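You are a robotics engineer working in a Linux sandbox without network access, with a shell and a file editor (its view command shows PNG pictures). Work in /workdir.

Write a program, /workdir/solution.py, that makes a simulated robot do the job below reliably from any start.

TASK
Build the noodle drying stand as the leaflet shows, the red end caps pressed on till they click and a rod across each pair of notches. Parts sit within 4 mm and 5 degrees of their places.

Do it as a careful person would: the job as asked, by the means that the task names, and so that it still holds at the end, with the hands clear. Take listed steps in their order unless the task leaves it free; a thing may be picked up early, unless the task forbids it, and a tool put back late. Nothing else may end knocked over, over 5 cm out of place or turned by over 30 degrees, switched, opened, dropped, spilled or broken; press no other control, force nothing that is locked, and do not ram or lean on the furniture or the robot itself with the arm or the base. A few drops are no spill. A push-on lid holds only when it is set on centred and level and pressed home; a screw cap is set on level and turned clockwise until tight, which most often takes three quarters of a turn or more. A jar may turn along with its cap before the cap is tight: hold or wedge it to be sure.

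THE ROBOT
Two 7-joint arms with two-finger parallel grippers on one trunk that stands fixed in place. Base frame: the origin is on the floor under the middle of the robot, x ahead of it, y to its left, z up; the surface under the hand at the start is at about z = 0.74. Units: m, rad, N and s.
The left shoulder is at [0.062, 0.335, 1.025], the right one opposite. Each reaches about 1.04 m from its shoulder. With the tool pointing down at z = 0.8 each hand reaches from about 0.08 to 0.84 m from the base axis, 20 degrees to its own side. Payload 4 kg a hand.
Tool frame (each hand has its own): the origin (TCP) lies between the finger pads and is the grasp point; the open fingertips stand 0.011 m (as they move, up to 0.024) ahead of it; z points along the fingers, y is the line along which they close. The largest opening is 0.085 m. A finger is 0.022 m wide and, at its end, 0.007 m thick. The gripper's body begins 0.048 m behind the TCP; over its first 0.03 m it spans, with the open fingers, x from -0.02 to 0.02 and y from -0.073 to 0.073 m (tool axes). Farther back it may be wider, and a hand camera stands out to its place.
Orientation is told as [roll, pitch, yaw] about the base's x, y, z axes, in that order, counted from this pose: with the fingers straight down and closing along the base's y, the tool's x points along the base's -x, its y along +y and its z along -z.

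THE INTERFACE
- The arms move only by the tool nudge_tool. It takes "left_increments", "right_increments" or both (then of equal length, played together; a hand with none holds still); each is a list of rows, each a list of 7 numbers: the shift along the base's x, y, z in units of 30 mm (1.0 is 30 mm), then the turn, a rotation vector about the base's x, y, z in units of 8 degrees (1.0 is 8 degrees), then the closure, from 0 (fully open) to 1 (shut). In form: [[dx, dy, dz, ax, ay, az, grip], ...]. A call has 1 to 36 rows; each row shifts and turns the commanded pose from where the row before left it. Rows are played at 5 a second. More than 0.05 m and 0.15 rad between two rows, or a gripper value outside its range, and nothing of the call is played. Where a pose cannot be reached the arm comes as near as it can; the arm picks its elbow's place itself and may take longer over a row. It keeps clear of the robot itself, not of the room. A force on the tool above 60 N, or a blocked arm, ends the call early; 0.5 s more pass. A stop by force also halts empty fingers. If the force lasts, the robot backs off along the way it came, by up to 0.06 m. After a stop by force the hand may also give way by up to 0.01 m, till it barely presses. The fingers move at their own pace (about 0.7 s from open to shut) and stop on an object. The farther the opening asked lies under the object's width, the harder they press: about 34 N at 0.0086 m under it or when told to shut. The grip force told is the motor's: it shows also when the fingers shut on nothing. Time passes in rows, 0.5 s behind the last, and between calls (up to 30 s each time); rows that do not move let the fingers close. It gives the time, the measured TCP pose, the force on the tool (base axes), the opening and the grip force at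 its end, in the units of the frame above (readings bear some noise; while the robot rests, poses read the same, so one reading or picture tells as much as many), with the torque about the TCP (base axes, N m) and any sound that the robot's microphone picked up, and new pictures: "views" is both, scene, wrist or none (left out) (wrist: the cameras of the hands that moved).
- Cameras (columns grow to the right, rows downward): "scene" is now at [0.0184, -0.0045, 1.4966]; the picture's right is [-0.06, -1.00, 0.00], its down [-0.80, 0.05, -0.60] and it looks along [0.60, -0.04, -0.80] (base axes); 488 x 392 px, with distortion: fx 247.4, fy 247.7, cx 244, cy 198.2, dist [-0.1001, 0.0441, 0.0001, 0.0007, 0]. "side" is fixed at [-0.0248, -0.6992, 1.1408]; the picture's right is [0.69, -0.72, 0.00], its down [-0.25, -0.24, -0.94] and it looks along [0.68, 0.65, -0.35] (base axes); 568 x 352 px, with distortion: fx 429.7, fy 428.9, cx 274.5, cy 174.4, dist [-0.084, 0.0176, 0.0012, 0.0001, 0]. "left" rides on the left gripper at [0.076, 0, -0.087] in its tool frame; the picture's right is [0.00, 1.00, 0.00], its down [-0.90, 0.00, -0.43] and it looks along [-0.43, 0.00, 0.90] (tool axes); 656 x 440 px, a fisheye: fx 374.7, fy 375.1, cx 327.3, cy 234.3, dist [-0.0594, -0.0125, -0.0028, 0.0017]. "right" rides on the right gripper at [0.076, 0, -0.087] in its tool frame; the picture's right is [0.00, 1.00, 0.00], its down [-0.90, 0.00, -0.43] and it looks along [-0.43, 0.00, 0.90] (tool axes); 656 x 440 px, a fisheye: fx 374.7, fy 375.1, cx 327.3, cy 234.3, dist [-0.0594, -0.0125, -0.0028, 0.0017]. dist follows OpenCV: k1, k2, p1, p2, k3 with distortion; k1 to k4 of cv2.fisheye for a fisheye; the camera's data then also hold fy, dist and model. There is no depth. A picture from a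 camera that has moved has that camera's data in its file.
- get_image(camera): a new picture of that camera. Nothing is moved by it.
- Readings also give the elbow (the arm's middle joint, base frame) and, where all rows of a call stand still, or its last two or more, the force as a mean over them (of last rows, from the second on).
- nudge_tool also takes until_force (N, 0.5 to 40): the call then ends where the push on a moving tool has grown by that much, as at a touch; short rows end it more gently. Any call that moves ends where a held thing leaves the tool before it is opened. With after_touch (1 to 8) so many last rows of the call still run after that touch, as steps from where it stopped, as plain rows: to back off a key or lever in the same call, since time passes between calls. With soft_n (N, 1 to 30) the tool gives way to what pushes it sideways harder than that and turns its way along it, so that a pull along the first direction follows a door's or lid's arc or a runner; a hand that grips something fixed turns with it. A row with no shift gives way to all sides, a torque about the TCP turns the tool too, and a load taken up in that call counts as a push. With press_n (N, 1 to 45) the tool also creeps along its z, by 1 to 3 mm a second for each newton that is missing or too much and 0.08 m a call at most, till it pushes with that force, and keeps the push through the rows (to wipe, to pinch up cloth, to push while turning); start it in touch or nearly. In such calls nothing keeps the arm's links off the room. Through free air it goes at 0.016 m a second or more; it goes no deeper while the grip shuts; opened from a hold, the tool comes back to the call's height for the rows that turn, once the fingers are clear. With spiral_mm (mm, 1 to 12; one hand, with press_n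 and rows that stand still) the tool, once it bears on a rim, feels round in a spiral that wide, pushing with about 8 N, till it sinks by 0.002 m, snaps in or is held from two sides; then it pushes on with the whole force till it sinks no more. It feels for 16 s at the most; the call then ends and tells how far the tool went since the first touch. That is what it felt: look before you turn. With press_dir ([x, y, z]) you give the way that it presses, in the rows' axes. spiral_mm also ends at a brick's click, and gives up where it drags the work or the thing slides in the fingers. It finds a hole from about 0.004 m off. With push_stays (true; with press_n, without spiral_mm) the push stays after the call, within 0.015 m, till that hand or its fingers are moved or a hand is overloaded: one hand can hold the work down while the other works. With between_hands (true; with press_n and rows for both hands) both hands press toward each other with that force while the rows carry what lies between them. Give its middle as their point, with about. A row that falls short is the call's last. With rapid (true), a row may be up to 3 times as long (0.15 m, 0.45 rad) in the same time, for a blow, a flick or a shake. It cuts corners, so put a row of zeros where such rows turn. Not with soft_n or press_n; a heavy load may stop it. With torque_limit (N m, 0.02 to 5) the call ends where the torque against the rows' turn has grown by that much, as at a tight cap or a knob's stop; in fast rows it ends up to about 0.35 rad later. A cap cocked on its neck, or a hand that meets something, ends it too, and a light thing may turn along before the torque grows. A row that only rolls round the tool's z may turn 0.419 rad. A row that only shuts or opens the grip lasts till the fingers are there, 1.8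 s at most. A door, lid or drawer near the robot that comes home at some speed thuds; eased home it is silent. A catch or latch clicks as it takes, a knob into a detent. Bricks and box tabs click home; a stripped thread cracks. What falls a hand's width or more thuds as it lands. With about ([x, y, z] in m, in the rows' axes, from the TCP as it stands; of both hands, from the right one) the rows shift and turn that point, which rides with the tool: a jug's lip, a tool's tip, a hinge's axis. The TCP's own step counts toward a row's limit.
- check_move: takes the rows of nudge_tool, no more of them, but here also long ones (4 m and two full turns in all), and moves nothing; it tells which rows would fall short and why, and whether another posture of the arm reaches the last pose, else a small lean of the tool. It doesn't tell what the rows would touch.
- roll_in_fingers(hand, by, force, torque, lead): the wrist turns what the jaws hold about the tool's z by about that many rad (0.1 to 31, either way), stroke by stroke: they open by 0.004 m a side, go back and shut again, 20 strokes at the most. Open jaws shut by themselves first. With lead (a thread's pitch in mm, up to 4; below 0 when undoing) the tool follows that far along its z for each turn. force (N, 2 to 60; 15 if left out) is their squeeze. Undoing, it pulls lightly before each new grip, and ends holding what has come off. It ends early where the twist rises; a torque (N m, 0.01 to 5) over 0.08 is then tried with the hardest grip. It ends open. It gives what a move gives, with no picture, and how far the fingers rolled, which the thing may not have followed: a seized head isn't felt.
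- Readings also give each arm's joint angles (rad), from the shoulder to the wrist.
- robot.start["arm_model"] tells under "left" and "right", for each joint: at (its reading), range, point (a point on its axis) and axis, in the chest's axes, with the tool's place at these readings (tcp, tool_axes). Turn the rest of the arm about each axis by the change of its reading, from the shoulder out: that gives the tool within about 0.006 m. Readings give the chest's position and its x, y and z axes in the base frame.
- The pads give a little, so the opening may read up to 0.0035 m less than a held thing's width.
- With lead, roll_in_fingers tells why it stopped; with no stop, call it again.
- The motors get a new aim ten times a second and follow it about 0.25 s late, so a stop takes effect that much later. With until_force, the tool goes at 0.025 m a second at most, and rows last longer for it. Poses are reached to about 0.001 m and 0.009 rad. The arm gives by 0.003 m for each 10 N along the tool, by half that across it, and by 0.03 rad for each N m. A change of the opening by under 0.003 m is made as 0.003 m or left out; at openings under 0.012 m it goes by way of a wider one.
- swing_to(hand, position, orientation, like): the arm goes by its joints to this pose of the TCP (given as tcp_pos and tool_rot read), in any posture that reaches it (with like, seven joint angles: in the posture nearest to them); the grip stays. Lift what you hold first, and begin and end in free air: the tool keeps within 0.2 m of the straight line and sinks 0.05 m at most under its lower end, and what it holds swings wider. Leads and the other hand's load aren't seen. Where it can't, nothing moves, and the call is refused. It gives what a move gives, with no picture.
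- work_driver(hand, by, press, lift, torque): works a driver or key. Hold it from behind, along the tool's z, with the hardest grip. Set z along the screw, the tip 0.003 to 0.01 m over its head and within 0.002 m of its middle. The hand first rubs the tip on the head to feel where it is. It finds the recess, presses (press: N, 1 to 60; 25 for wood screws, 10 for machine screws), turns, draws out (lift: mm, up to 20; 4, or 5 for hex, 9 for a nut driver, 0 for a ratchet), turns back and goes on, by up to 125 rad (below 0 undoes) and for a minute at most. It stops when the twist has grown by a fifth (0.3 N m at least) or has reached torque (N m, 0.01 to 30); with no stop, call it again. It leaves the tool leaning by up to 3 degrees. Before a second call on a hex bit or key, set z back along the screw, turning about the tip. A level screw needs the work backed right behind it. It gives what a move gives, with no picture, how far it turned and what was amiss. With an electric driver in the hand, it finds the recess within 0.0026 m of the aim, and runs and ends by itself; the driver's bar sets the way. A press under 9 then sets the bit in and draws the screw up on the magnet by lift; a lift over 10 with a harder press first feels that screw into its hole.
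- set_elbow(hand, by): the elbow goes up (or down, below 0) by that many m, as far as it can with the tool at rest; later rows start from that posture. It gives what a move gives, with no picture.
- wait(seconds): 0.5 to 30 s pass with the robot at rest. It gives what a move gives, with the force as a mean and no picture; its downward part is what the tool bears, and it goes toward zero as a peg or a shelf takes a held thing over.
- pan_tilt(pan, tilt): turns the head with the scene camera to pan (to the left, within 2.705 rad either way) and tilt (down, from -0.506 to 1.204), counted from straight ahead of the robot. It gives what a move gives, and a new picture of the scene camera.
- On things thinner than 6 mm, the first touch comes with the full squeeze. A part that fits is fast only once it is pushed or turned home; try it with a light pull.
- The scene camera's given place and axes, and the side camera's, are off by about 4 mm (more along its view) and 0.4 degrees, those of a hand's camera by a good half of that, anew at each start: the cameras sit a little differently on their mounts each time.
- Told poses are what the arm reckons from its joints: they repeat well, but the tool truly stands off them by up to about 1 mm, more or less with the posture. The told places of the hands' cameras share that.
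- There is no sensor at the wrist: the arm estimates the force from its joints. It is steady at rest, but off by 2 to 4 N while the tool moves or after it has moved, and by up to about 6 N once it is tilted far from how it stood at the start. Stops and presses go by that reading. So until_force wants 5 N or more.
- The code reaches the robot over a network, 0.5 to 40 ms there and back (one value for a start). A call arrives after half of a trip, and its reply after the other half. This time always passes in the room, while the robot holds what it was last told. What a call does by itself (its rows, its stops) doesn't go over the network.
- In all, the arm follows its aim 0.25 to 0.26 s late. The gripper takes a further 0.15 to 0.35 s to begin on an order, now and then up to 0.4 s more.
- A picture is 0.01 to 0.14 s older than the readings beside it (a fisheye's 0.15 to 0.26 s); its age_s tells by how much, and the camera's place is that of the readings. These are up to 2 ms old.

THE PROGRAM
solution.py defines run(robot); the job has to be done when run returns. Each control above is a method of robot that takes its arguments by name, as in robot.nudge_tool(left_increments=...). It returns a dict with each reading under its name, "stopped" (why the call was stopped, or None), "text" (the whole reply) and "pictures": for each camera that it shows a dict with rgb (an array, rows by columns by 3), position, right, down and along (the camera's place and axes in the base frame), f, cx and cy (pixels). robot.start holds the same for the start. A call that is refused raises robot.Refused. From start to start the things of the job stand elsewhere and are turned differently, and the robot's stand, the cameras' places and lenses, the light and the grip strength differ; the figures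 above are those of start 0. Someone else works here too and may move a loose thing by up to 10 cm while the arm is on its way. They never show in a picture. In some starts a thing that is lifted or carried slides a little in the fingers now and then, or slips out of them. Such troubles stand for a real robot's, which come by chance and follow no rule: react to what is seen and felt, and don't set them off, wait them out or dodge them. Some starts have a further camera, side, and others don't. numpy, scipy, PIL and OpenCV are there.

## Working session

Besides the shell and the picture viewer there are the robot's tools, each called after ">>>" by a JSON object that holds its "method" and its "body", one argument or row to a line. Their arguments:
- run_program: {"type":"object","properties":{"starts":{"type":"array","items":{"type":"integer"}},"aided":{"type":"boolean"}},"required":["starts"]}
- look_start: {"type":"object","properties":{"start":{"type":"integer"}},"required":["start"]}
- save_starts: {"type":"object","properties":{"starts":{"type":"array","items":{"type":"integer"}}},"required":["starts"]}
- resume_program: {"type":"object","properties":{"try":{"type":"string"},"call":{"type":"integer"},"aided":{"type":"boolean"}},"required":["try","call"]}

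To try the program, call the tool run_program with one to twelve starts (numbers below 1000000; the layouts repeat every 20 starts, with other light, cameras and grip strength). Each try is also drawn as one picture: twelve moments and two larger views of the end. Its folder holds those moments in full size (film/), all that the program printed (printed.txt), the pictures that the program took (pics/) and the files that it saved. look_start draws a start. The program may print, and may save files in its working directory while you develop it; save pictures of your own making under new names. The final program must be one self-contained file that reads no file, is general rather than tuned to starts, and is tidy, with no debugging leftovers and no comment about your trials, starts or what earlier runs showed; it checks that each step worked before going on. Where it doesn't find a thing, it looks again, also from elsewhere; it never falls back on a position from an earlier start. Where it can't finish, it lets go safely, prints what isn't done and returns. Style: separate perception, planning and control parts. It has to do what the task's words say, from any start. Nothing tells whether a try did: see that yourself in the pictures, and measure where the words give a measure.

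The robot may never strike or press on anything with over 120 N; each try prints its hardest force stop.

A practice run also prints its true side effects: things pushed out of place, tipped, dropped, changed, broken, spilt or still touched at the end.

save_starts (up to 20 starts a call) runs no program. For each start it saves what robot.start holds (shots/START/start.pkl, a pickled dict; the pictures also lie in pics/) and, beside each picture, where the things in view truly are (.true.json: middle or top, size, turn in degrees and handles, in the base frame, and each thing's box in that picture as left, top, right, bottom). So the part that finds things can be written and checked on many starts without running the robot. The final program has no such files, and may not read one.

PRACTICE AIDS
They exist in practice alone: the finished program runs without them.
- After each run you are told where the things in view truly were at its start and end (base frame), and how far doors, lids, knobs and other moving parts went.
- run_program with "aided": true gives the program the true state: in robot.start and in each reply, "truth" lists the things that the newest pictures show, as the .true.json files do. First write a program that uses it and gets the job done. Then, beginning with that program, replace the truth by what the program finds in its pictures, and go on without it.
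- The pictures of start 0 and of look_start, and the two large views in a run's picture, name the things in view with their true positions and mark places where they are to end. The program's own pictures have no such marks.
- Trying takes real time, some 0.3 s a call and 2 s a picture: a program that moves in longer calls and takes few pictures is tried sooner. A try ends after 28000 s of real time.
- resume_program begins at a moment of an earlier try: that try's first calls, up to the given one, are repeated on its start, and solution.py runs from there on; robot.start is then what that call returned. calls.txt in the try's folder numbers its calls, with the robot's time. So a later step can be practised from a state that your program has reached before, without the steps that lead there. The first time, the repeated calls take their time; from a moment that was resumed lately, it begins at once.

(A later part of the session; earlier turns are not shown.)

```bash
cd /workdir; wc -l src/*.py; cat src/5_job.py
```

```text
   288 src/1_geometry.py
   896 src/2_perception.py
   461 src/3_planning.py
   134 src/4_control.py
   455 src/5_job.py
    83 src/dev.py
    71 src/probe_ctl.py
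    25 src/x_drop.py
     1 src/x_short.py
  2414 total


# =============================================================================
# The job: fill the seats in the leaflet's order, and look anew after any mishap
# =============================================================================

MOST_MISHAPS, MOST_TRIES = 24, 8        # in all, and over one seat
PRESSES, DRAG_FORCE = (15, 28, 45), 7
COST_STEPS = (1.5, 4, 8, 14, 30)       # easy ways are sought first
PASSING, DETOUR = 1.5, 3                # the costs of handing a part over, and of laying it anew
POST_ASIDE = 0.03
SEATING_OFFSETS = (0, 0, 0.0025, -0.0025, 0.005, -0.005)

# Views for the left hand, mirrored for the right: (target from the base's middle, lean, yaw, distance).
BASE_VIEWS = [
    ((0, 0), (0, 0), 1.6, 0.40), ((0, 0), (0, -0.5), 1.6, 0.34), ((0, 0), (-0.5, -0.1), 2.4, 0.32),
    ((0, 0), (0, -0.1), 3.1, 0.30), ((0, 0), (0.3, -0.2), 3.6, 0.34),
]
SURVEY_VIEWS = [
    ((0, 0.04), (0, -0.2), 4.7, 0.37), ((0, 0.26), (0, -0.2), 4.7, 0.37), ((-0.15, 0), (0, 0), 3.1, 0.37),
    ((-0.08, 0.27), (0, 0), 3.1, 0.37), ((0.05, 0.28), (-0.2, -0.1), 1.6, 0.37),
]
SEARCH_VIEWS = [
    ((0, 0), (0, -0.7), 3.1, 0.35), ((0, 0.05), (-0.5, 0), 4.7, 0.33), ((-0.15, 0.2), (0, 0), 1.6, 0.35),
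    ((0.2, 0.3), (0, -0.3), 1.6, 0.38), ((0.2, 0.3), (0, -0.3), 0.5, 0.38), ((0, 0.45), (0, 0), 1.6, 0.38),
    ((-0.1, 0.45), (0, 0), 3.1, 0.38),
]


class Impasse(Exception):
    """The job cannot be taken any further."""


class Job:
    def __init__(self, robot):
        self.robot = robot
        self.arms = [Arm(robot, hand) for hand in ("left", "right")]
        self.bench = None
        self.origin = None          # the held part as it lay
        self.detours = 0            # how often parts have been laid anew since a seat was last filled
        self.keep_high = True       # while it is not known what stands where
        self.clicked = set()
        self.shunned = []           # grasps that were tried and came to nothing
        self.bumps = []             # where the fingertips met something unseen

    # ---- getting about ----

    def other(self, arm):
        return self.arms[arm is self.arms[0]]

    def space(self, but=None, more=()):
        if self.keep_high:
            return Space([*(self.bench.bodies() if self.bench else ()), *more], NOMINAL_TABLE + POST_LENGTH)
        return Space([*self.bench.bodies(but), *more], self.bench.table, np.vstack([self.bench.clutter, *self.bumps]))

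    def travel(self, arm, goal, alone=True):
        """Take a hand to the goal; if it is to be alone there, the other hand goes home first."""
        other = self.other(arm)
        if alone and other.away:
            self.park(other)
        way = route(arm.posture, goal, self.space(more=other.bodies()), arm.opening, arm.load)
        if way is None:
            raise Mishap("no free way was found")
        arm.away = True
        arm.move(way)

    def park(self, arm):
        self.travel(arm, arm.home, alone=False)
        if arm.twisted and not arm.load:
            arm.unwind()
        arm.away = False

    # ---- looking ----

    def take_views(self, arm, stations):
        views, base = [], self.bench.stand.pose
        for (x, y), (roll, pitch), yaw, distance in stations:
            stops = viewpoints(base.p + (x, arm.side * y, 0), (arm.side * roll, pitch), arm.side * yaw, distance)
            _, stop = easiest(arm.posture, stops, self.space(), FULL_OPENING, 8)
            if stop:
                self.travel(arm, stop.tool)
                arm.grip(FULL_OPENING)
                views.append(arm.look())
        return views

    def find_bench(self):
        """Find the base roughly, and the leaflet, with the head's camera."""
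        for arm in self.arms:
            self.park(arm)
        for pan, tilt in ((0, 0.95), (0.4, 0.95), (-0.4, 0.95), (0, 0.65)):
            view = View(self.robot.pan_tilt(pan=pan, tilt=tilt)["pictures"]["scene"])
            fit = fit_body(Body("base", find_base(view)), [view], (), LYING_FLAT + [0, 0, 0.01, 0, 0, 0])
            if fit.sides > 0.6:
                self.bench = Bench(Pose([*fit.pose.p[:2], NOMINAL_TABLE + BASE_SIZE[2] / 2], fit.pose.R))
                view.materials = materials(view.rgb, table_colour([view], fit.pose))
                self.bench.leaflet = find_leaflet([view], fit.pose)
                return
        raise Impasse("the base was not found")

    def learn_camera(self, arm):
        """Find how the hand's camera sits and sees colours, from views of the base. Gives the survey's views."""
        close = self.take_views(arm, BASE_VIEWS)
        wide = self.take_views(arm, SURVEY_VIEWS)
        for view in close:
            rough = fit_body(Body("base", find_base(view)), [view], (), LYING_FLAT, reaches=(12, 8, 6, 4, 2))
            result = calibrate(close + wide, rough.pose) if rough.sides > 0.7 else None
            if result:
                arm.mount, base = result
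                arm.table_colour = table_colour(close + wide, base)
                self.bench.stand, self.bench.table = Body("base", base), base.p[2] - BASE_SIZE[2] / 2
                return [arm.develop(view) for view in wide]
        raise Mishap(f"the {arm.hand} hand's camera did not make out the base")

    def take_stock(self, thorough=False):
        """Look over the whole bench, and from more places if asked to or if a part is not to be seen."""
        self.keep_high = True
        if self.bench is None:
            self.find_bench()
        views = []
        arms = sorted(self.arms, key=lambda arm: not arm.away)
        for arm in arms:
            views += self.learn_camera(arm) if arm.table_colour is None else self.take_views(arm, SURVEY_VIEWS)
        for arm in reversed(arms):
            if not thorough and self.bench.survey(views):
                break
            views += self.take_views(arm, SEARCH_VIEWS)
        else:
            self.bench.survey(views)
        if self.bench.area is None:
            self.bench.note_layout()
        self.clicked &= set(self.bench.stand.filled)
        self.keep_high = False

    def look_again_for_stand(self, arm):
        """The stand is not where it was: find it from higher up."""
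        arm.shift(0.1 * UP)
        views = [arm.look()]
        for idle in self.arms if not self.bench.refit_stand(views, search=True) else ():
            if idle is not arm:
                if not self.bench.refit_stand(self.take_views(idle, SURVEY_VIEWS), search=True):
                    raise Mishap("the stand was lost from sight")

    # ---- fetching ----

    def choose(self, parts, carry, bound):
        """The easiest arm, part and grasp. carry(arm, part, posture, load, bound) tells the cost of what follows."""
        pairs = list(itertools.product(self.arms, parts if bound > 0 else ()))
        pairs.sort(key=lambda pair: np.linalg.norm(pair[1].pose.p - pair[0].home.p))
        choice = None
        for arm, part in pairs:
            change = 0.7 * (not arm.away) + 6 * max(-arm.side * part.pose.p[1] - 0.05, 0)
            cost, stop = plan_fetch(arm.posture, part, self.space(part), self.bench.floor_under(part),
                                    self.shunned, bound - change, functools.partial(carry, arm, part))
            if stop:
                bound, choice = cost + change - 0.3, (arm, part, stop)
        return choice

    def carry_to(self, goals_for):
        """The costing, for choose, of carrying a part to one of its goals."""
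        goals_for, space = functools.lru_cache(None)(goals_for), functools.lru_cache(None)(self.space)
        return lambda _, part, posture, load, bound: plan_release(posture, load, goals_for(part), space(part), bound)[0]

    def grasp(self, arm, part, stop, holder=None):
        """Look at the part from close by and close the fingers on it. Gives the part as it was seen."""
        kind, others = part.kind, self.bench.bodies(part) + (holder.bodies()[:1] if holder else [])
        arm.grip(OPENING[kind])
        self.travel(arm, stop.entry, alone=not holder)
        near = STANDOFF * unit(stop.way_out)
        arm.way_back = [stop.way_out - near]
        if np.linalg.norm(arm.way_back[0]) > 0.001:
            arm.go(stop.tool.shifted(near))
        fit = fit_body(part, [arm.look()], solids_of(others), *(HELD_OUT, stop.tool.R) if holder else ())
        if not fit.good or misfit(fit.body, part)[0] > 0.008:
            self.bench.phantoms.append(part)
            raise Mishap(f"a {kind} is not where it was")
        self.shunned.append(stop.tool)
        grasp = fit.pose @ part.pose.inverse() @ stop.tool
        arm.go(grasp.shifted(0.6 * near))
        arm.way_back = [stop.way_out]
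        if arm.feel(grasp) > 0.003:
            self.bumps.append(arm.tool.map(fingertips(arm.opening, fingertip(arm.opening) + 0.003)))
            raise Mishap(f"the fingers met something on their way to a {kind}")
        arm.grip(0.0)
        if not -0.0045 < arm.width - THICKNESS[kind] < 0.003:
            arm.grip(OPENING[kind])
            raise Mishap(f"the fingers did not close on a {kind}")
        arm.load = in_hand(fit.body, arm.tool)
        return fit.body

    def pick(self, arm, part, stop):
        """Grasp a part and lift it free."""
        self.origin = self.grasp(arm, part, stop)
        self.bench.loose.remove(part)
        if arm.feel(arm.tool.shifted(first_lift(part)), LIFT_FORCE) > 0.006:
            arm.let_go(stop.way_out)
            raise Mishap(f"a {part.kind} does not come free")
        arm.way_back = [stop.way_out * (0.3 if stop.way_out[2] > 0.99 * STANDOFF and is_upright(part) else 1)]
        arm.back_out()
        self.shunned.pop()

    def hand_over(self, giver, handover):
        """Pass the held part to the other hand, which takes it as it has to sit. Gives that hand's arm."""
        taker = self.other(giver)
        offer, take = handover.plan(giver.posture, giver.side, giver.load)
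        if offer is None:
            raise Mishap(f"a {giver.load.kind} cannot be passed on as it is held")
        self.travel(giver, offer.tool)
        self.grasp(taker, giver.load.at(offer.tool @ giver.load.pose), take, giver)
        taker.way_back = []
        giver.let_go(offer.way_out)
        return taker

    def set_down(self, arm, goals):
        """Lay the held part down at one of the goals."""
        _, stop = plan_release(arm.posture, arm.load, goals, self.space())
        if stop is None:
            raise Mishap(f"no place was found to lay a {arm.load.kind} down")
        self.travel(arm, stop.tool.shifted(0.035 * UP))
        arm.way_back = [0.035 * UP]
        arm.feel(stop.tool.shifted(-0.001 * UP))
        arm.let_go(stop.way_out)

    def resting_places(self, part):
        return resting_places(part, self.space(part), self.bench.area)

    def lay_anew(self, parts, bound):
        """Lay one of the parts down where it can be grasped better. Tells whether that was tried."""
        choice = self.choose(parts, self.carry_to(self.resting_places), bound)
        if choice:
            goals = self.resting_places(choice[1])
            self.pick(*choice)
            self.set_down(choice[0], goals)
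        return bool(choice)

    def plan_touch(self, stops, space, opening):
        """The arm and the stop with which one of the stops is reached most easily."""
        plans = [(*easiest(arm.posture, stops, space, opening), arm) for arm in self.arms]
        _, stop, arm = min(plans, key=lambda plan: plan[0] + 2 * (not plan[2].away))
        return arm, stop

    def drag(self, part):
        """Slide a part under the fingertips to where there is room to grasp it. Tells whether that was tried."""
        space, opening = self.space(part), STRADDLE[part.kind]
        holds = [stop for stop in straddles(part) if space.crowding(stop.tool, stop.shifts(), opening) < np.inf]
        for shift in ways_to_room(part, space, self.bench.floor_under(part), self.bench.area)[:8] if holds else ():
            stops = [stop for stop in holds
                     if space.crowding(stop.tool, [shift / 2, shift, *shift + stop.shifts()], opening) < np.inf]
            arm, stop = self.plan_touch(stops, space, opening)
            if stop:
                arm.grip(opening)
                self.travel(arm, stop.entry)
                arm.way_back = [0.008 * UP, stop.way_out]
                arm.go(stop.tool.shifted(0.008 * UP))
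                arm.feel(stop.tool.shifted(-0.004 * UP))
                arm.press(DRAG_FORCE, shift)
                arm.back_out()
                return True
        return False

    # ---- placing ----

    def goals(self, seats, present=None):
        """(cost, pose) of the ways to fill one of the seats; any but the first costs a little."""
        return [(float(seat != seats[0]), pose)
                for seat in seats for pose in alike(self.bench.stand.seated(seat), present)]

    def plan_seating(self, arm, seats, staying=False):
        """The seat and the stop for the held part; if it is staying, the hand should not turn without need."""
        goals = self.goals(seats, arm.tool @ arm.load.pose if staying else None)
        _, stop = plan_release(arm.posture, arm.load, goals, self.space(), staying=staying)
        if stop is None:
            raise Mishap(f"the {arm.load.kind} cannot be brought to its seat as it is held")
        place = (stop.tool @ arm.load.pose).p
        return min(seats, key=lambda seat: np.linalg.norm(self.bench.stand.seated(seat).pose.p - place)), stop

    def line_up(self, arm, seat, stop):
        """Hold the part just over its seat, as both are seen. Gives the stop for seating it.

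        A post is held a little aside, so that its foot and its hole are seen apart.
        """
        height = (SINKING[seat[0]] + HOVER) * UP
        aside = POST_ASIDE * unit(self.bench.stand.pose.p - self.bench.stand.seated(seat).pose.p) * (1, 1, 0)
        if seat[0] == "post" and self.space().crowding(stop.tool.shifted(height + aside), [], arm.width) < 1:
            height = height + aside
        for _ in range(5):
            hover = stop.tool.shifted(height)
            if (pose_gaps(arm.tool, hover) < (0.035, 0.2)).all():
                arm.go(hover)
            else:
                self.travel(arm, hover)
            view = arm.look()
            held = fit_load(arm.load, view)
            if held.sides > 0.6:
                arm.load = held.body.at(view.tool.inverse() @ held.pose)
            seen = self.bench.refit_stand([view], held.body.solids())
            if not seen:
                self.look_again_for_stand(arm)
            _, stop = self.plan_seating(arm, [seat], seen)
            if seen and (pose_gaps(hover, stop.tool.shifted(height)) < (0.005, 0.04)).all():
                return stop
        raise Mishap(f"the {seat[0]} could not be lined up with its seat")

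    def lower(self, arm, stop, offset):
        """Lower the part till it touches, and tell whether it has sunk into its seat."""
        kind = arm.load.kind
        tip = arm.load.pose.map(-LENGTH[kind] / 2 * UP * (kind in ("post", "cap")))
        target = stop.tool.map(tip) + offset * unit(np.cross(stop.tool.R[:, 1], UP))
        over = stop.tool.shifted(target - stop.tool.map(tip) + (SINKING[kind] + 0.006) * UP)
        arm.go(over)
        arm.way_back = [(SINKING[kind] + HOVER) * UP]
        aside = (target - arm.tool.map(tip)) * (1, 1, 0)
        start = arm.tool.shifted(aside)
        end = start.shifted((target[2] - start.map(tip)[2] - 0.002) * UP)
        arm.play([start] + sweep(start, end, stride=FEELING_STRIDE), until_force=TOUCH_FORCE)
        return arm.tool.map(tip)[2] - target[2] < min(0.5 * SINKING[kind], 0.005)

    def place(self, arm, seats):
        """Put the held part into one of the seats."""
        kind = arm.load.kind
        seat, stop = self.plan_seating(arm, seats)
        arm.clicked = False
        for offset in SEATING_OFFSETS:
            stop = self.line_up(arm, seat, stop)
            if self.lower(arm, stop, offset * (kind != "rod")):
                break
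            arm.way_back = []
            arm.go(stop.tool.shifted((SINKING[kind] + HOVER) * UP))
        else:
            raise Mishap(f"a {kind} does not go into its seat")
        self.bench.stand, self.detours, self.bumps = self.bench.stand.including(seat), 0, []
        arm.let_go(stop.way_out)
        if arm.clicked and kind == "cap":
            self.clicked.add(seat)
        view = arm.look()
        self.bench.refit_stand([view])
        if not self.bench.check_seat(seat, [view]):
            raise Mishap(f"a {kind} is not seen to sit right")

    def press_home(self, seat):
        """Press a cap with the shut fingertips till it clicks."""
        top = self.bench.stand.seated(seat).pose.p + (CAP_LENGTH / 2 + 0.006) * UP
        leans = [np.zeros(3)] + [0.25 * heading(spin) for spin in SPINS[::3]]
        axes = [tool_axes(lean, spin) for lean in leans for spin in SPINS[::2]]
        stops = [Stop(Pose(top - fingertip(0) * R[:, 2], R), way_out=0.015 * UP) for R in axes]
        arm, stop = self.plan_touch(stops, self.space(), 0.0)
        if stop is None:
            raise Impasse("a cap cannot be reached for pressing")
        arm.grip(0.0)
        self.travel(arm, stop.entry)
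        arm.go(stop.tool)
        arm.clicked, arm.way_back = False, [0.03 * UP]
        arm.feel(stop.tool.shifted(-0.008 * UP))
        for force in PRESSES:
            if not arm.clicked:
                arm.press(force)
        arm.back_out()
        if not arm.clicked:
            raise Mishap("a cap did not click")
        self.clicked.add(seat)

    # ---- the whole ----

    def open_seats(self):
        filled = self.bench.stand.filled if self.bench else ()
        return [seat for seat in ORDER if seat not in filled or seat[0] == "cap" and seat not in self.clicked]

    def fill(self, seat):
        """Take the next step for this seat or a like one, by the easiest way that the parts allow."""
        if seat in self.bench.stand.filled:
            return self.press_home(seat)
        for arm in self.arms:
            if arm.away and arm.twisted:
                self.park(arm)
        kind = seat[0]
        seats = [seat for seat in ORDER if seat[0] == kind and seat not in self.bench.stand.filled]
        parts = [part for part in self.bench.loose if part.kind == kind]
        goals = self.goals(seats)

        @functools.lru_cache(None)
        def handover(giver):
            return Handover(kind, self.other(giver).posture, goals, self.space())

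        def pass_on(giver, _part, _posture, load, _bound):
            return np.inf if kind == "cap" else handover(giver).cost(load)

        for group, bound in itertools.product((list(filter(self.bench.is_in_the_way, parts)), parts), COST_STEPS):
            choice = self.choose(group, self.carry_to(lambda part: goals), bound)
            if choice:
                self.pick(*choice)
                return self.place(choice[0], seats)
            choice = self.choose(group, pass_on, bound - PASSING)
            if choice:
                self.pick(*choice)
                return self.place(self.hand_over(choice[0], handover(choice[0])), seats)
            spare = bound - DETOUR * (1 + self.detours)
            if (self.lay_anew(group, spare - 2 * DETOUR * (kind != "cap"))
                    or spare > DETOUR and any(map(self.drag, group))):
                self.detours += 1
                return self.take_stock()
        raise Mishap(f"no {kind} was found that can be grasped")

    def free_hands(self):
        """Back the hands out, and have them lay down what they hold."""
        for arm in sorted(self.arms, key=lambda arm: bool(arm.load)):
            if arm.opening == 0 and not arm.load:
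                arm.rest(1.5)
            arm.back_out()
            if arm.load:
                self.keep_high = False
                self.set_down(arm, [(-1, self.origin.pose)] + self.resting_places(self.origin))

    def build(self):
        """Work till a look over the whole stand shows every seat filled."""
        setbacks = []
        for _ in range(MOST_MISHAPS):
            try:
                self.free_hands()
                self.take_stock(thorough=setbacks.count(self.open_seats()) % 3 == 2)
                if not self.open_seats():
                    return
                while self.open_seats():
                    self.fill(self.open_seats()[0])
            except Mishap as mishap:
                print(f"Looking again: {mishap}.")
                setbacks.append(self.open_seats())
                if setbacks.count(setbacks[-1]) > MOST_TRIES:
                    break
        raise Impasse("too many things went wrong")

    def withdraw(self):
        """Leave with empty hands, well clear of the stand."""
        for attempt in range(5):
            try:
                for arm in self.arms:
                    if arm.load and attempt > 1:
                        arm.feel(arm.tool.shifted(-0.3 * UP))
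                        arm.let_go(STANDOFF * UP)
                self.free_hands()
                self.keep_high = True
                for arm in self.arms:
                    self.park(arm)
                return
            except Mishap as mishap:
                print(f"On withdrawing: {mishap}.")


def run(robot):
    job = Job(robot)
    try:
        job.build()
    except Impasse as impasse:
        print(f"Giving up: {impasse}.")
    job.withdraw()
    undone = ", ".join(f"{kind} {number + 1}" for kind, number in job.open_seats())
    print(f"Not done: {undone}." if undone else "The stand is built.")
```

```bash
cd /workdir; cat src/4_control.py; cat src/dev.py; cat src/x_drop.py; cat mk.sh
```

```text
# =============================================================================
# Control: one arm with its fingers and its camera
# =============================================================================

SHIFT_UNIT, TURN_UNIT, MOST_ROWS = 0.03, np.radians(8), 36
FEELING_STRIDE = (0.003, 0.02)
TOUCH_FORCE, LIFT_FORCE = 7.0, 25.0
PARKED_JOINTS = [-0.8, 0.55, -0.6, 1.3, 0.3, 1.4, 1.9]


class Mishap(Exception):
    """A step did not go as planned, so that things have to be looked at anew."""


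class Arm:
    """Moves one hand, and keeps track of what it holds (load: a body in the tool's frame)."""

    def __init__(self, robot, hand):
        self.robot, self.hand, self.side = robot, hand, SIDE[hand]
        self.chain = Chain(robot.start, hand)
        self.reading = robot.start
        self.opening, self.load, self.clicked = FULL_OPENING, None, False
        self.away = False           # from its home
        self.way_back = []          # shifts that lead the hand out from among the things
        self.mount, self.table_colour = np.zeros(6), None
        self.home = Pose((0.50, 0.53 * self.side, 1.10), tool_axes(np.zeros(3), self.side * np.pi / 2))

    @property
    def tool(self):
        axes = Rotation.from_euler("xyz", self.reading[self.hand + "_tool_rot"]).as_matrix() @ FINGERS_DOWN
        return Pose(self.reading[self.hand + "_tcp_pos"], axes)

    @property
    def posture(self):
        return Posture(self.chain, self.tool, self.reading[self.hand + "_joint angles"])

    @property
    def width(self):
        return self.reading[self.hand + "_grip_width"]

    @property
    def twisted(self):
        """Whether the shoulder has wound itself up or flipped over."""
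        joints = self.posture.joints
        return joints[1] < 0 or np.abs(joints[[0, 2, 4]]).max() > 2.2

    def bodies(self):
        """The hand and its load, as the other hand has to mind them."""
        bodies = [Body("hand", Pose()), self.load] if self.away else []
        return [body.at(self.tool @ body.pose) for body in bodies if body]

    def note(self, reading):
        self.reading = reading
        self.clicked |= any(line.startswith("heard") and ("snap" in line or "click" in line)
                            for line in reading["text"].splitlines())
        if self.load and self.width < THICKNESS[self.load.kind] - 0.006:
            kind, self.load = self.load.kind, None
            raise Mishap(f"a {kind} slipped out of the fingers")

    def play(self, poses, **how):
        """Lead the tool through the poses. Tells whether it was stopped on the way."""
        closure = float(np.clip(1 - self.opening / FULL_OPENING, 0, 1))
        steps = [pose_error(a, b) / np.repeat((SHIFT_UNIT, TURN_UNIT), 3) for a, b in zip([self.tool] + poses, poses)]
        rows = [[*map(float, step), closure] for step in steps]
        for i in range(0, len(rows), MOST_ROWS):
            self.note(self.robot.nudge_tool(**{self.hand + "_increments": rows[i:i + MOST_ROWS]}, **how))
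            if self.reading["stopped"]:
                return True
        return False

    def move(self, poses):
        """Follow the poses through free air and come to rest at the last."""
        for _ in range(3):
            if self.play(poses + poses[-1:]):
                raise Mishap("the arm was stopped: " + self.reading["stopped"])
            if (pose_gaps(self.tool, poses[-1]) < (0.002, 0.02)).all():
                return
            poses = sweep(self.tool, poses[-1])
        if (pose_gaps(self.tool, poses[-1]) > (0.005, 0.05)).any():
            raise Mishap("the arm fell short of a pose")

    def go(self, goal):
        self.move(sweep(self.tool, goal))

    def shift(self, vector):
        self.go(self.tool.shifted(vector))

    def feel(self, goal, force=TOUCH_FORCE):
        """Go slowly to the goal, but stop at a touch. Tells how far from it the tool ends."""
        self.play(sweep(self.tool, goal, stride=FEELING_STRIDE), until_force=force)
        return np.linalg.norm(goal.p - self.tool.p)

    def press(self, force, shift=np.zeros(3)):
        """Push down with a force, and meanwhile slide by the shift."""
        way = sweep(self.tool, self.tool.shifted(shift), stride=FEELING_STRIDE)
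        self.play([self.tool] * 7 + way, press_n=force, press_dir=[0, 0, -1])

    def grip(self, opening):
        if opening != self.opening:
            self.opening = opening
            self.play([self.tool] * 2)

    def back_out(self):
        while self.way_back:
            self.shift(self.way_back.pop(0))

    def let_go(self, way_out):
        opening, self.load, self.way_back = OPENING[self.load.kind], None, [way_out]
        self.grip(opening)
        self.back_out()

    def rest(self, seconds):
        self.note(self.robot.wait(seconds=seconds))

    def unwind(self):
        """Bring the joints into their usual posture at the home pose."""
        angles = Rotation.from_matrix(self.home.R @ FINGERS_DOWN).as_euler("xyz")
        try:
            self.note(self.robot.swing_to(hand=self.hand, position=self.home.p.tolist(),
                                          orientation=angles.tolist(), like=PARKED_JOINTS))
        except self.robot.Refused:
            print(f"The {self.hand} arm keeps its posture.")

    def look(self):
        picture = self.robot.get_image(camera=self.hand)["pictures"][self.hand]
        return self.develop(View(picture, self.tool, self.width))

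    def develop(self, view):
        """Give a view what is known of its camera."""
        if self.table_colour is not None:
            view.materials = materials(view.rgb, self.table_colour)
        return view.remount(self.mount)


# ======================= DEV WRAPPER (not part of the final program) =======================
import pickle, time, traceback, sys, io, contextlib
LOG, TXT = [], []
class D: truth = {}; t = 0; tag = ''; job = None; n = 0; calls = 0
KIND = {'noodle rod': 'rod', 'notched rail': 'rail', 'post': 'post', 'red end cap': 'cap', 'wooden base': 'base'}
def say(*a): TXT.append('%6.1f c%d ' % (D.t, D.calls) + ' '.join(str(np.round(x, 3).tolist()) if isinstance(x, np.ndarray) else str(x) for x in a))
def mm(v): return np.round(np.asarray(v) * 1e3, 1).tolist()
def terr(b):
    c = [t for t in D.truth.get('now', []) if KIND.get(t['name']) == b.kind]
    if not c: return ''
    t = min(c, key=lambda t: np.linalg.norm(b.pose.p - t['centre']))
    return 'terr %s tilt %s' % (mm(b.pose.p - t['centre']), t['tilt'])
class Spy:
    def __init__(s, r): s.r = r; s.start = r.start; s.Refused = r.Refused
    def __getattr__(s, n):
        def f(**k):
            o = getattr(s.r, n)(**k); D.calls += 1; D.t = o.get('time_s', D.t)
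            if o.get('truth'): D.truth['now'] = o['truth']
            x = [l[:150] for l in o['text'].split('\n') if l.startswith('heard') or 'out of reach' in l or 'fell short' in l]
            if n == 'nudge_tool':
                h = 'left' if 'left_increments' in k else 'right'
                if x or o['stopped'] or 'until_force' in k or 'press_n' in k: say('   ', h, len(k[h + '_increments']), o[h + '_tcp_pos'], 'F', o[h + '_force'], 'w', o[h + '_grip_width'], (o['stopped'] or '')[:70], x or '')
            elif n != 'get_image': say('   ', n, x or '')
            if n in ('get_image', 'pan_tilt'): D.pic = dict(list(o['pictures'].values())[0])
            return o
        return f
def after(owner, name, post=None, pre=None):
    get = (lambda: owner[name]) if isinstance(owner, dict) else (lambda: getattr(owner, name))
    old = get()
    def new(*a, **k):
        if pre: pre(*a, **k)
        t = time.process_time(); r = old(*a, **k)
        if post: post(r, time.process_time() - t, *a, **k)
        return r
    owner.__setitem__(name, new) if isinstance(owner, dict) else setattr(owner, name, new)
def _look(v, dt, arm):
    d = D.pic; d['rgb'] = cv2.imencode('.jpg', d['rgb'], [1, 95])[1]; b = D.job.bench
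    pk = lambda x: x and (x.kind, x.pose.p, x.pose.R, x.filled)
    v.idx = len(LOG)
    LOG.append(dict(t='pic', tag=D.tag, cam=arm.hand, pic=d, pose=(v.tool.p, v.tool.R), w=v.opening, truth=D.truth.get('now'), mount=arm.mount, colour=arm.table_colour,
                    load=pk(arm.load), bodies=[pk(x) for x in b.bodies()], table=b.table, q=arm.posture.joints, views=None))
    say('  look', v.idx, D.tag, arm.hand)
after(Arm, 'look', _look)
def tag(t):
    def f(*a, **k): D.tag = t
    return f
def tl(T): l, y = lean_and_yaw(T.R); return 'at %s lean %s yaw %.1f' % (np.round(T.p, 3).tolist(), np.round(l[:2], 2).tolist(), y)
after(Job, 'take_views', pre=tag('survey'))
after(Job, 'pick', pre=lambda s, arm, part, stop: (tag('pick ' + part.kind)(), say('PICK', arm.hand, part.kind, part.pose.p, part.pose.axis, tl(stop.tool), 'out', stop.way_out, 'q', np.round(arm.posture.joints, 1))))
after(Job, 'choose', lambda r, dt, s, parts, carry, bound: r and say('  choose %.1fs' % dt, bound))
after(Job, 'line_up', lambda r, dt, s, arm, seat, stop: say('  lined up', tl(r.tool)), lambda s, arm, seat, stop: tag('hover %s%d' % seat)())
after(Job, 'lower', lambda r, dt, s, arm, stop, off: (say('  lower', r, 'off', mm(arm.tool.p - stop.tool.p)), tag('done')()))
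after(Job, 'learn_camera', lambda r, dt, s, arm: say('CAM', mm(arm.mount), terr(s.bench.stand)))
after(Job, 'press_home', pre=lambda s, seat: say('PRESS', seat))
after(Job, 'hand_over', lambda r, dt, s, g, h: say('PASSED', g.hand, tl(g.tool), '->', tl(r.tool)), lambda s, g, h: (tag('pass')(), say('PASS', g.hand, mm(g.load.pose.p), g.load.pose.axis)))
after(Job, 'drag', lambda r, dt, *a: say('DRAGGED', r))
after(Job, 'set_down', pre=lambda s, arm, g: say('SETDOWN', len(g)))
def _load(f, dt, load, v):
    p = v.tool.inverse() @ f.pose
    say('  load %.2f %.2f n%d' % (f.sides, f.ends, f.count), mm(p.p - load.pose.p), 'rot %.1f' % np.degrees(turn_vector(p.R @ load.pose.R.T)[1]), terr(f.body), '%.1fs' % dt)
after(globals(), 'fit_load', _load)
def _fit(f, dt, body, views, *a, **k):
    who = sys._getframe(2).f_code.co_name
    if who in ('grasp', 'check_seat', 'refit_stand') and (len(views) == 1 or f.sides > 0.5 or who == 'refit_stand'):
        say('  %s %s %.2f %.2f n%d' % (who, body.kind, f.sides, f.ends, f.count), mm(f.pose.p - body.pose.p), 'rot %.1f' % np.degrees(pose_gaps(f.pose, body.pose)[1]), terr(f.body) if len(views) == 1 else '')
after(globals(), 'fit_body', _fit)
def _survey(r, dt, b, views):
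    say('SURVEY %.1fs' % dt, r, [v.idx for v in views], 'filled', len(b.stand.filled), 'lacking', [b.lacking(k) for k in SEATS], [(p.kind, np.round(p.pose.p, 3).tolist(), round(float(p.pose.axis[2]), 1)) for p in b.loose if p.kind == (D.job.open_seats() or [[0]])[0][0]])
after(Bench, 'survey', _survey)
after(Job, '__init__', lambda r, dt, s, robot: setattr(D, 'job', s))
_run = run
def run(robot):
    global print
    real = print; out = []
    def print(*a): say('PRINT', *a); out.append(' '.join(a).replace('Looking again: ', ''))
    t = time.process_time()
    try: _run(Spy(robot))
    except Exception: TXT.append(traceback.format_exc()); out.append(traceback.format_exc()[-500:])
    finally:
        pickle.dump(LOG, open('log.pkl', 'wb')); open('full.txt', 'w').write('\n'.join(TXT))
    real(' | '.join(out)[-700:], 'cpu %.0f' % (time.process_time() - t), 'pics', len(LOG))

# ---- practice only: drop parts on the way ----
def drop_on_the_way(job, arm, seats, rng):
    seat, stop = job.plan_seating(arm, seats); kind = arm.load.kind
    way = route(arm.posture, stop.tool.shifted((SINKING[kind] + HOVER) * UP), job.space(), arm.opening, arm.load)
    k = int(rng.uniform(0, 1) * len(way)); wide = THICKNESS[kind] + 0.008
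    if kind == 'rail':
        axis = (arm.tool @ arm.load.pose).axis; axis = axis * np.sign(axis[1])
        lean = Pose(arm.tool.p + 0.03 * UP, turn(-rng.uniform(0.7, 1.1) * axis) @ arm.tool.R)
        way = sweep(arm.tool, lean); way = way + way[-1:] * 3 + sweep(lean, lean.shifted(-0.06 * lean.axis + 0.02 * UP)); k = len(way) - 2; wide = 0.06
    poses = [arm.tool] + way + way[-1:] * 3
    rows = [[*map(float, pose_error(a, b) / np.repeat((SHIFT_UNIT, TURN_UNIT), 3)), 1.0 if i < k - 3 else 1 - wide / FULL_OPENING] for i, (a, b) in enumerate(zip(poses, poses[1:]))][:k + 3]
    arm.load = None; arm.opening = wide
    for i in range(0, len(rows), 36): arm.reading = arm.robot.nudge_tool(**{arm.hand + '_increments': rows[i:i + 36]})
    say('DROP', kind, k, len(way), arm.tool.p); arm.rest(1.5); arm.shift(0.06 * UP)
_place = Job.place
def place(job, arm, seats):
    if not hasattr(job, 'rng'):
        job.rng = np.random.default_rng(int(abs(job.robot.start['left_tcp_pos'][2]) * 1e4))
        job.todo = {k: int(job.rng.integers(len(SEATS[k]))) + 1 for k in DROP}
    if job.todo.get(arm.load.kind) == len(seats):
        del job.todo[arm.load.kind]; drop_on_the_way(job, arm, seats, job.rng); raise Mishap('DROP ' + seats[0][0])
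    return _place(job, arm, seats)
Job.place = place
DROP = ['post', 'rail', 'cap', 'rod']
#!/bin/bash
# mk.sh: final program;  mk.sh dev [extra]: with the logging wrapper
cd /workdir; cat src/[1-5]_*.py > final.py; cp final.py solution.py
[ -n "$1" ] && cat src/dev.py $2 >> solution.py
python -m py_compile solution.py; wc -l final.py
```

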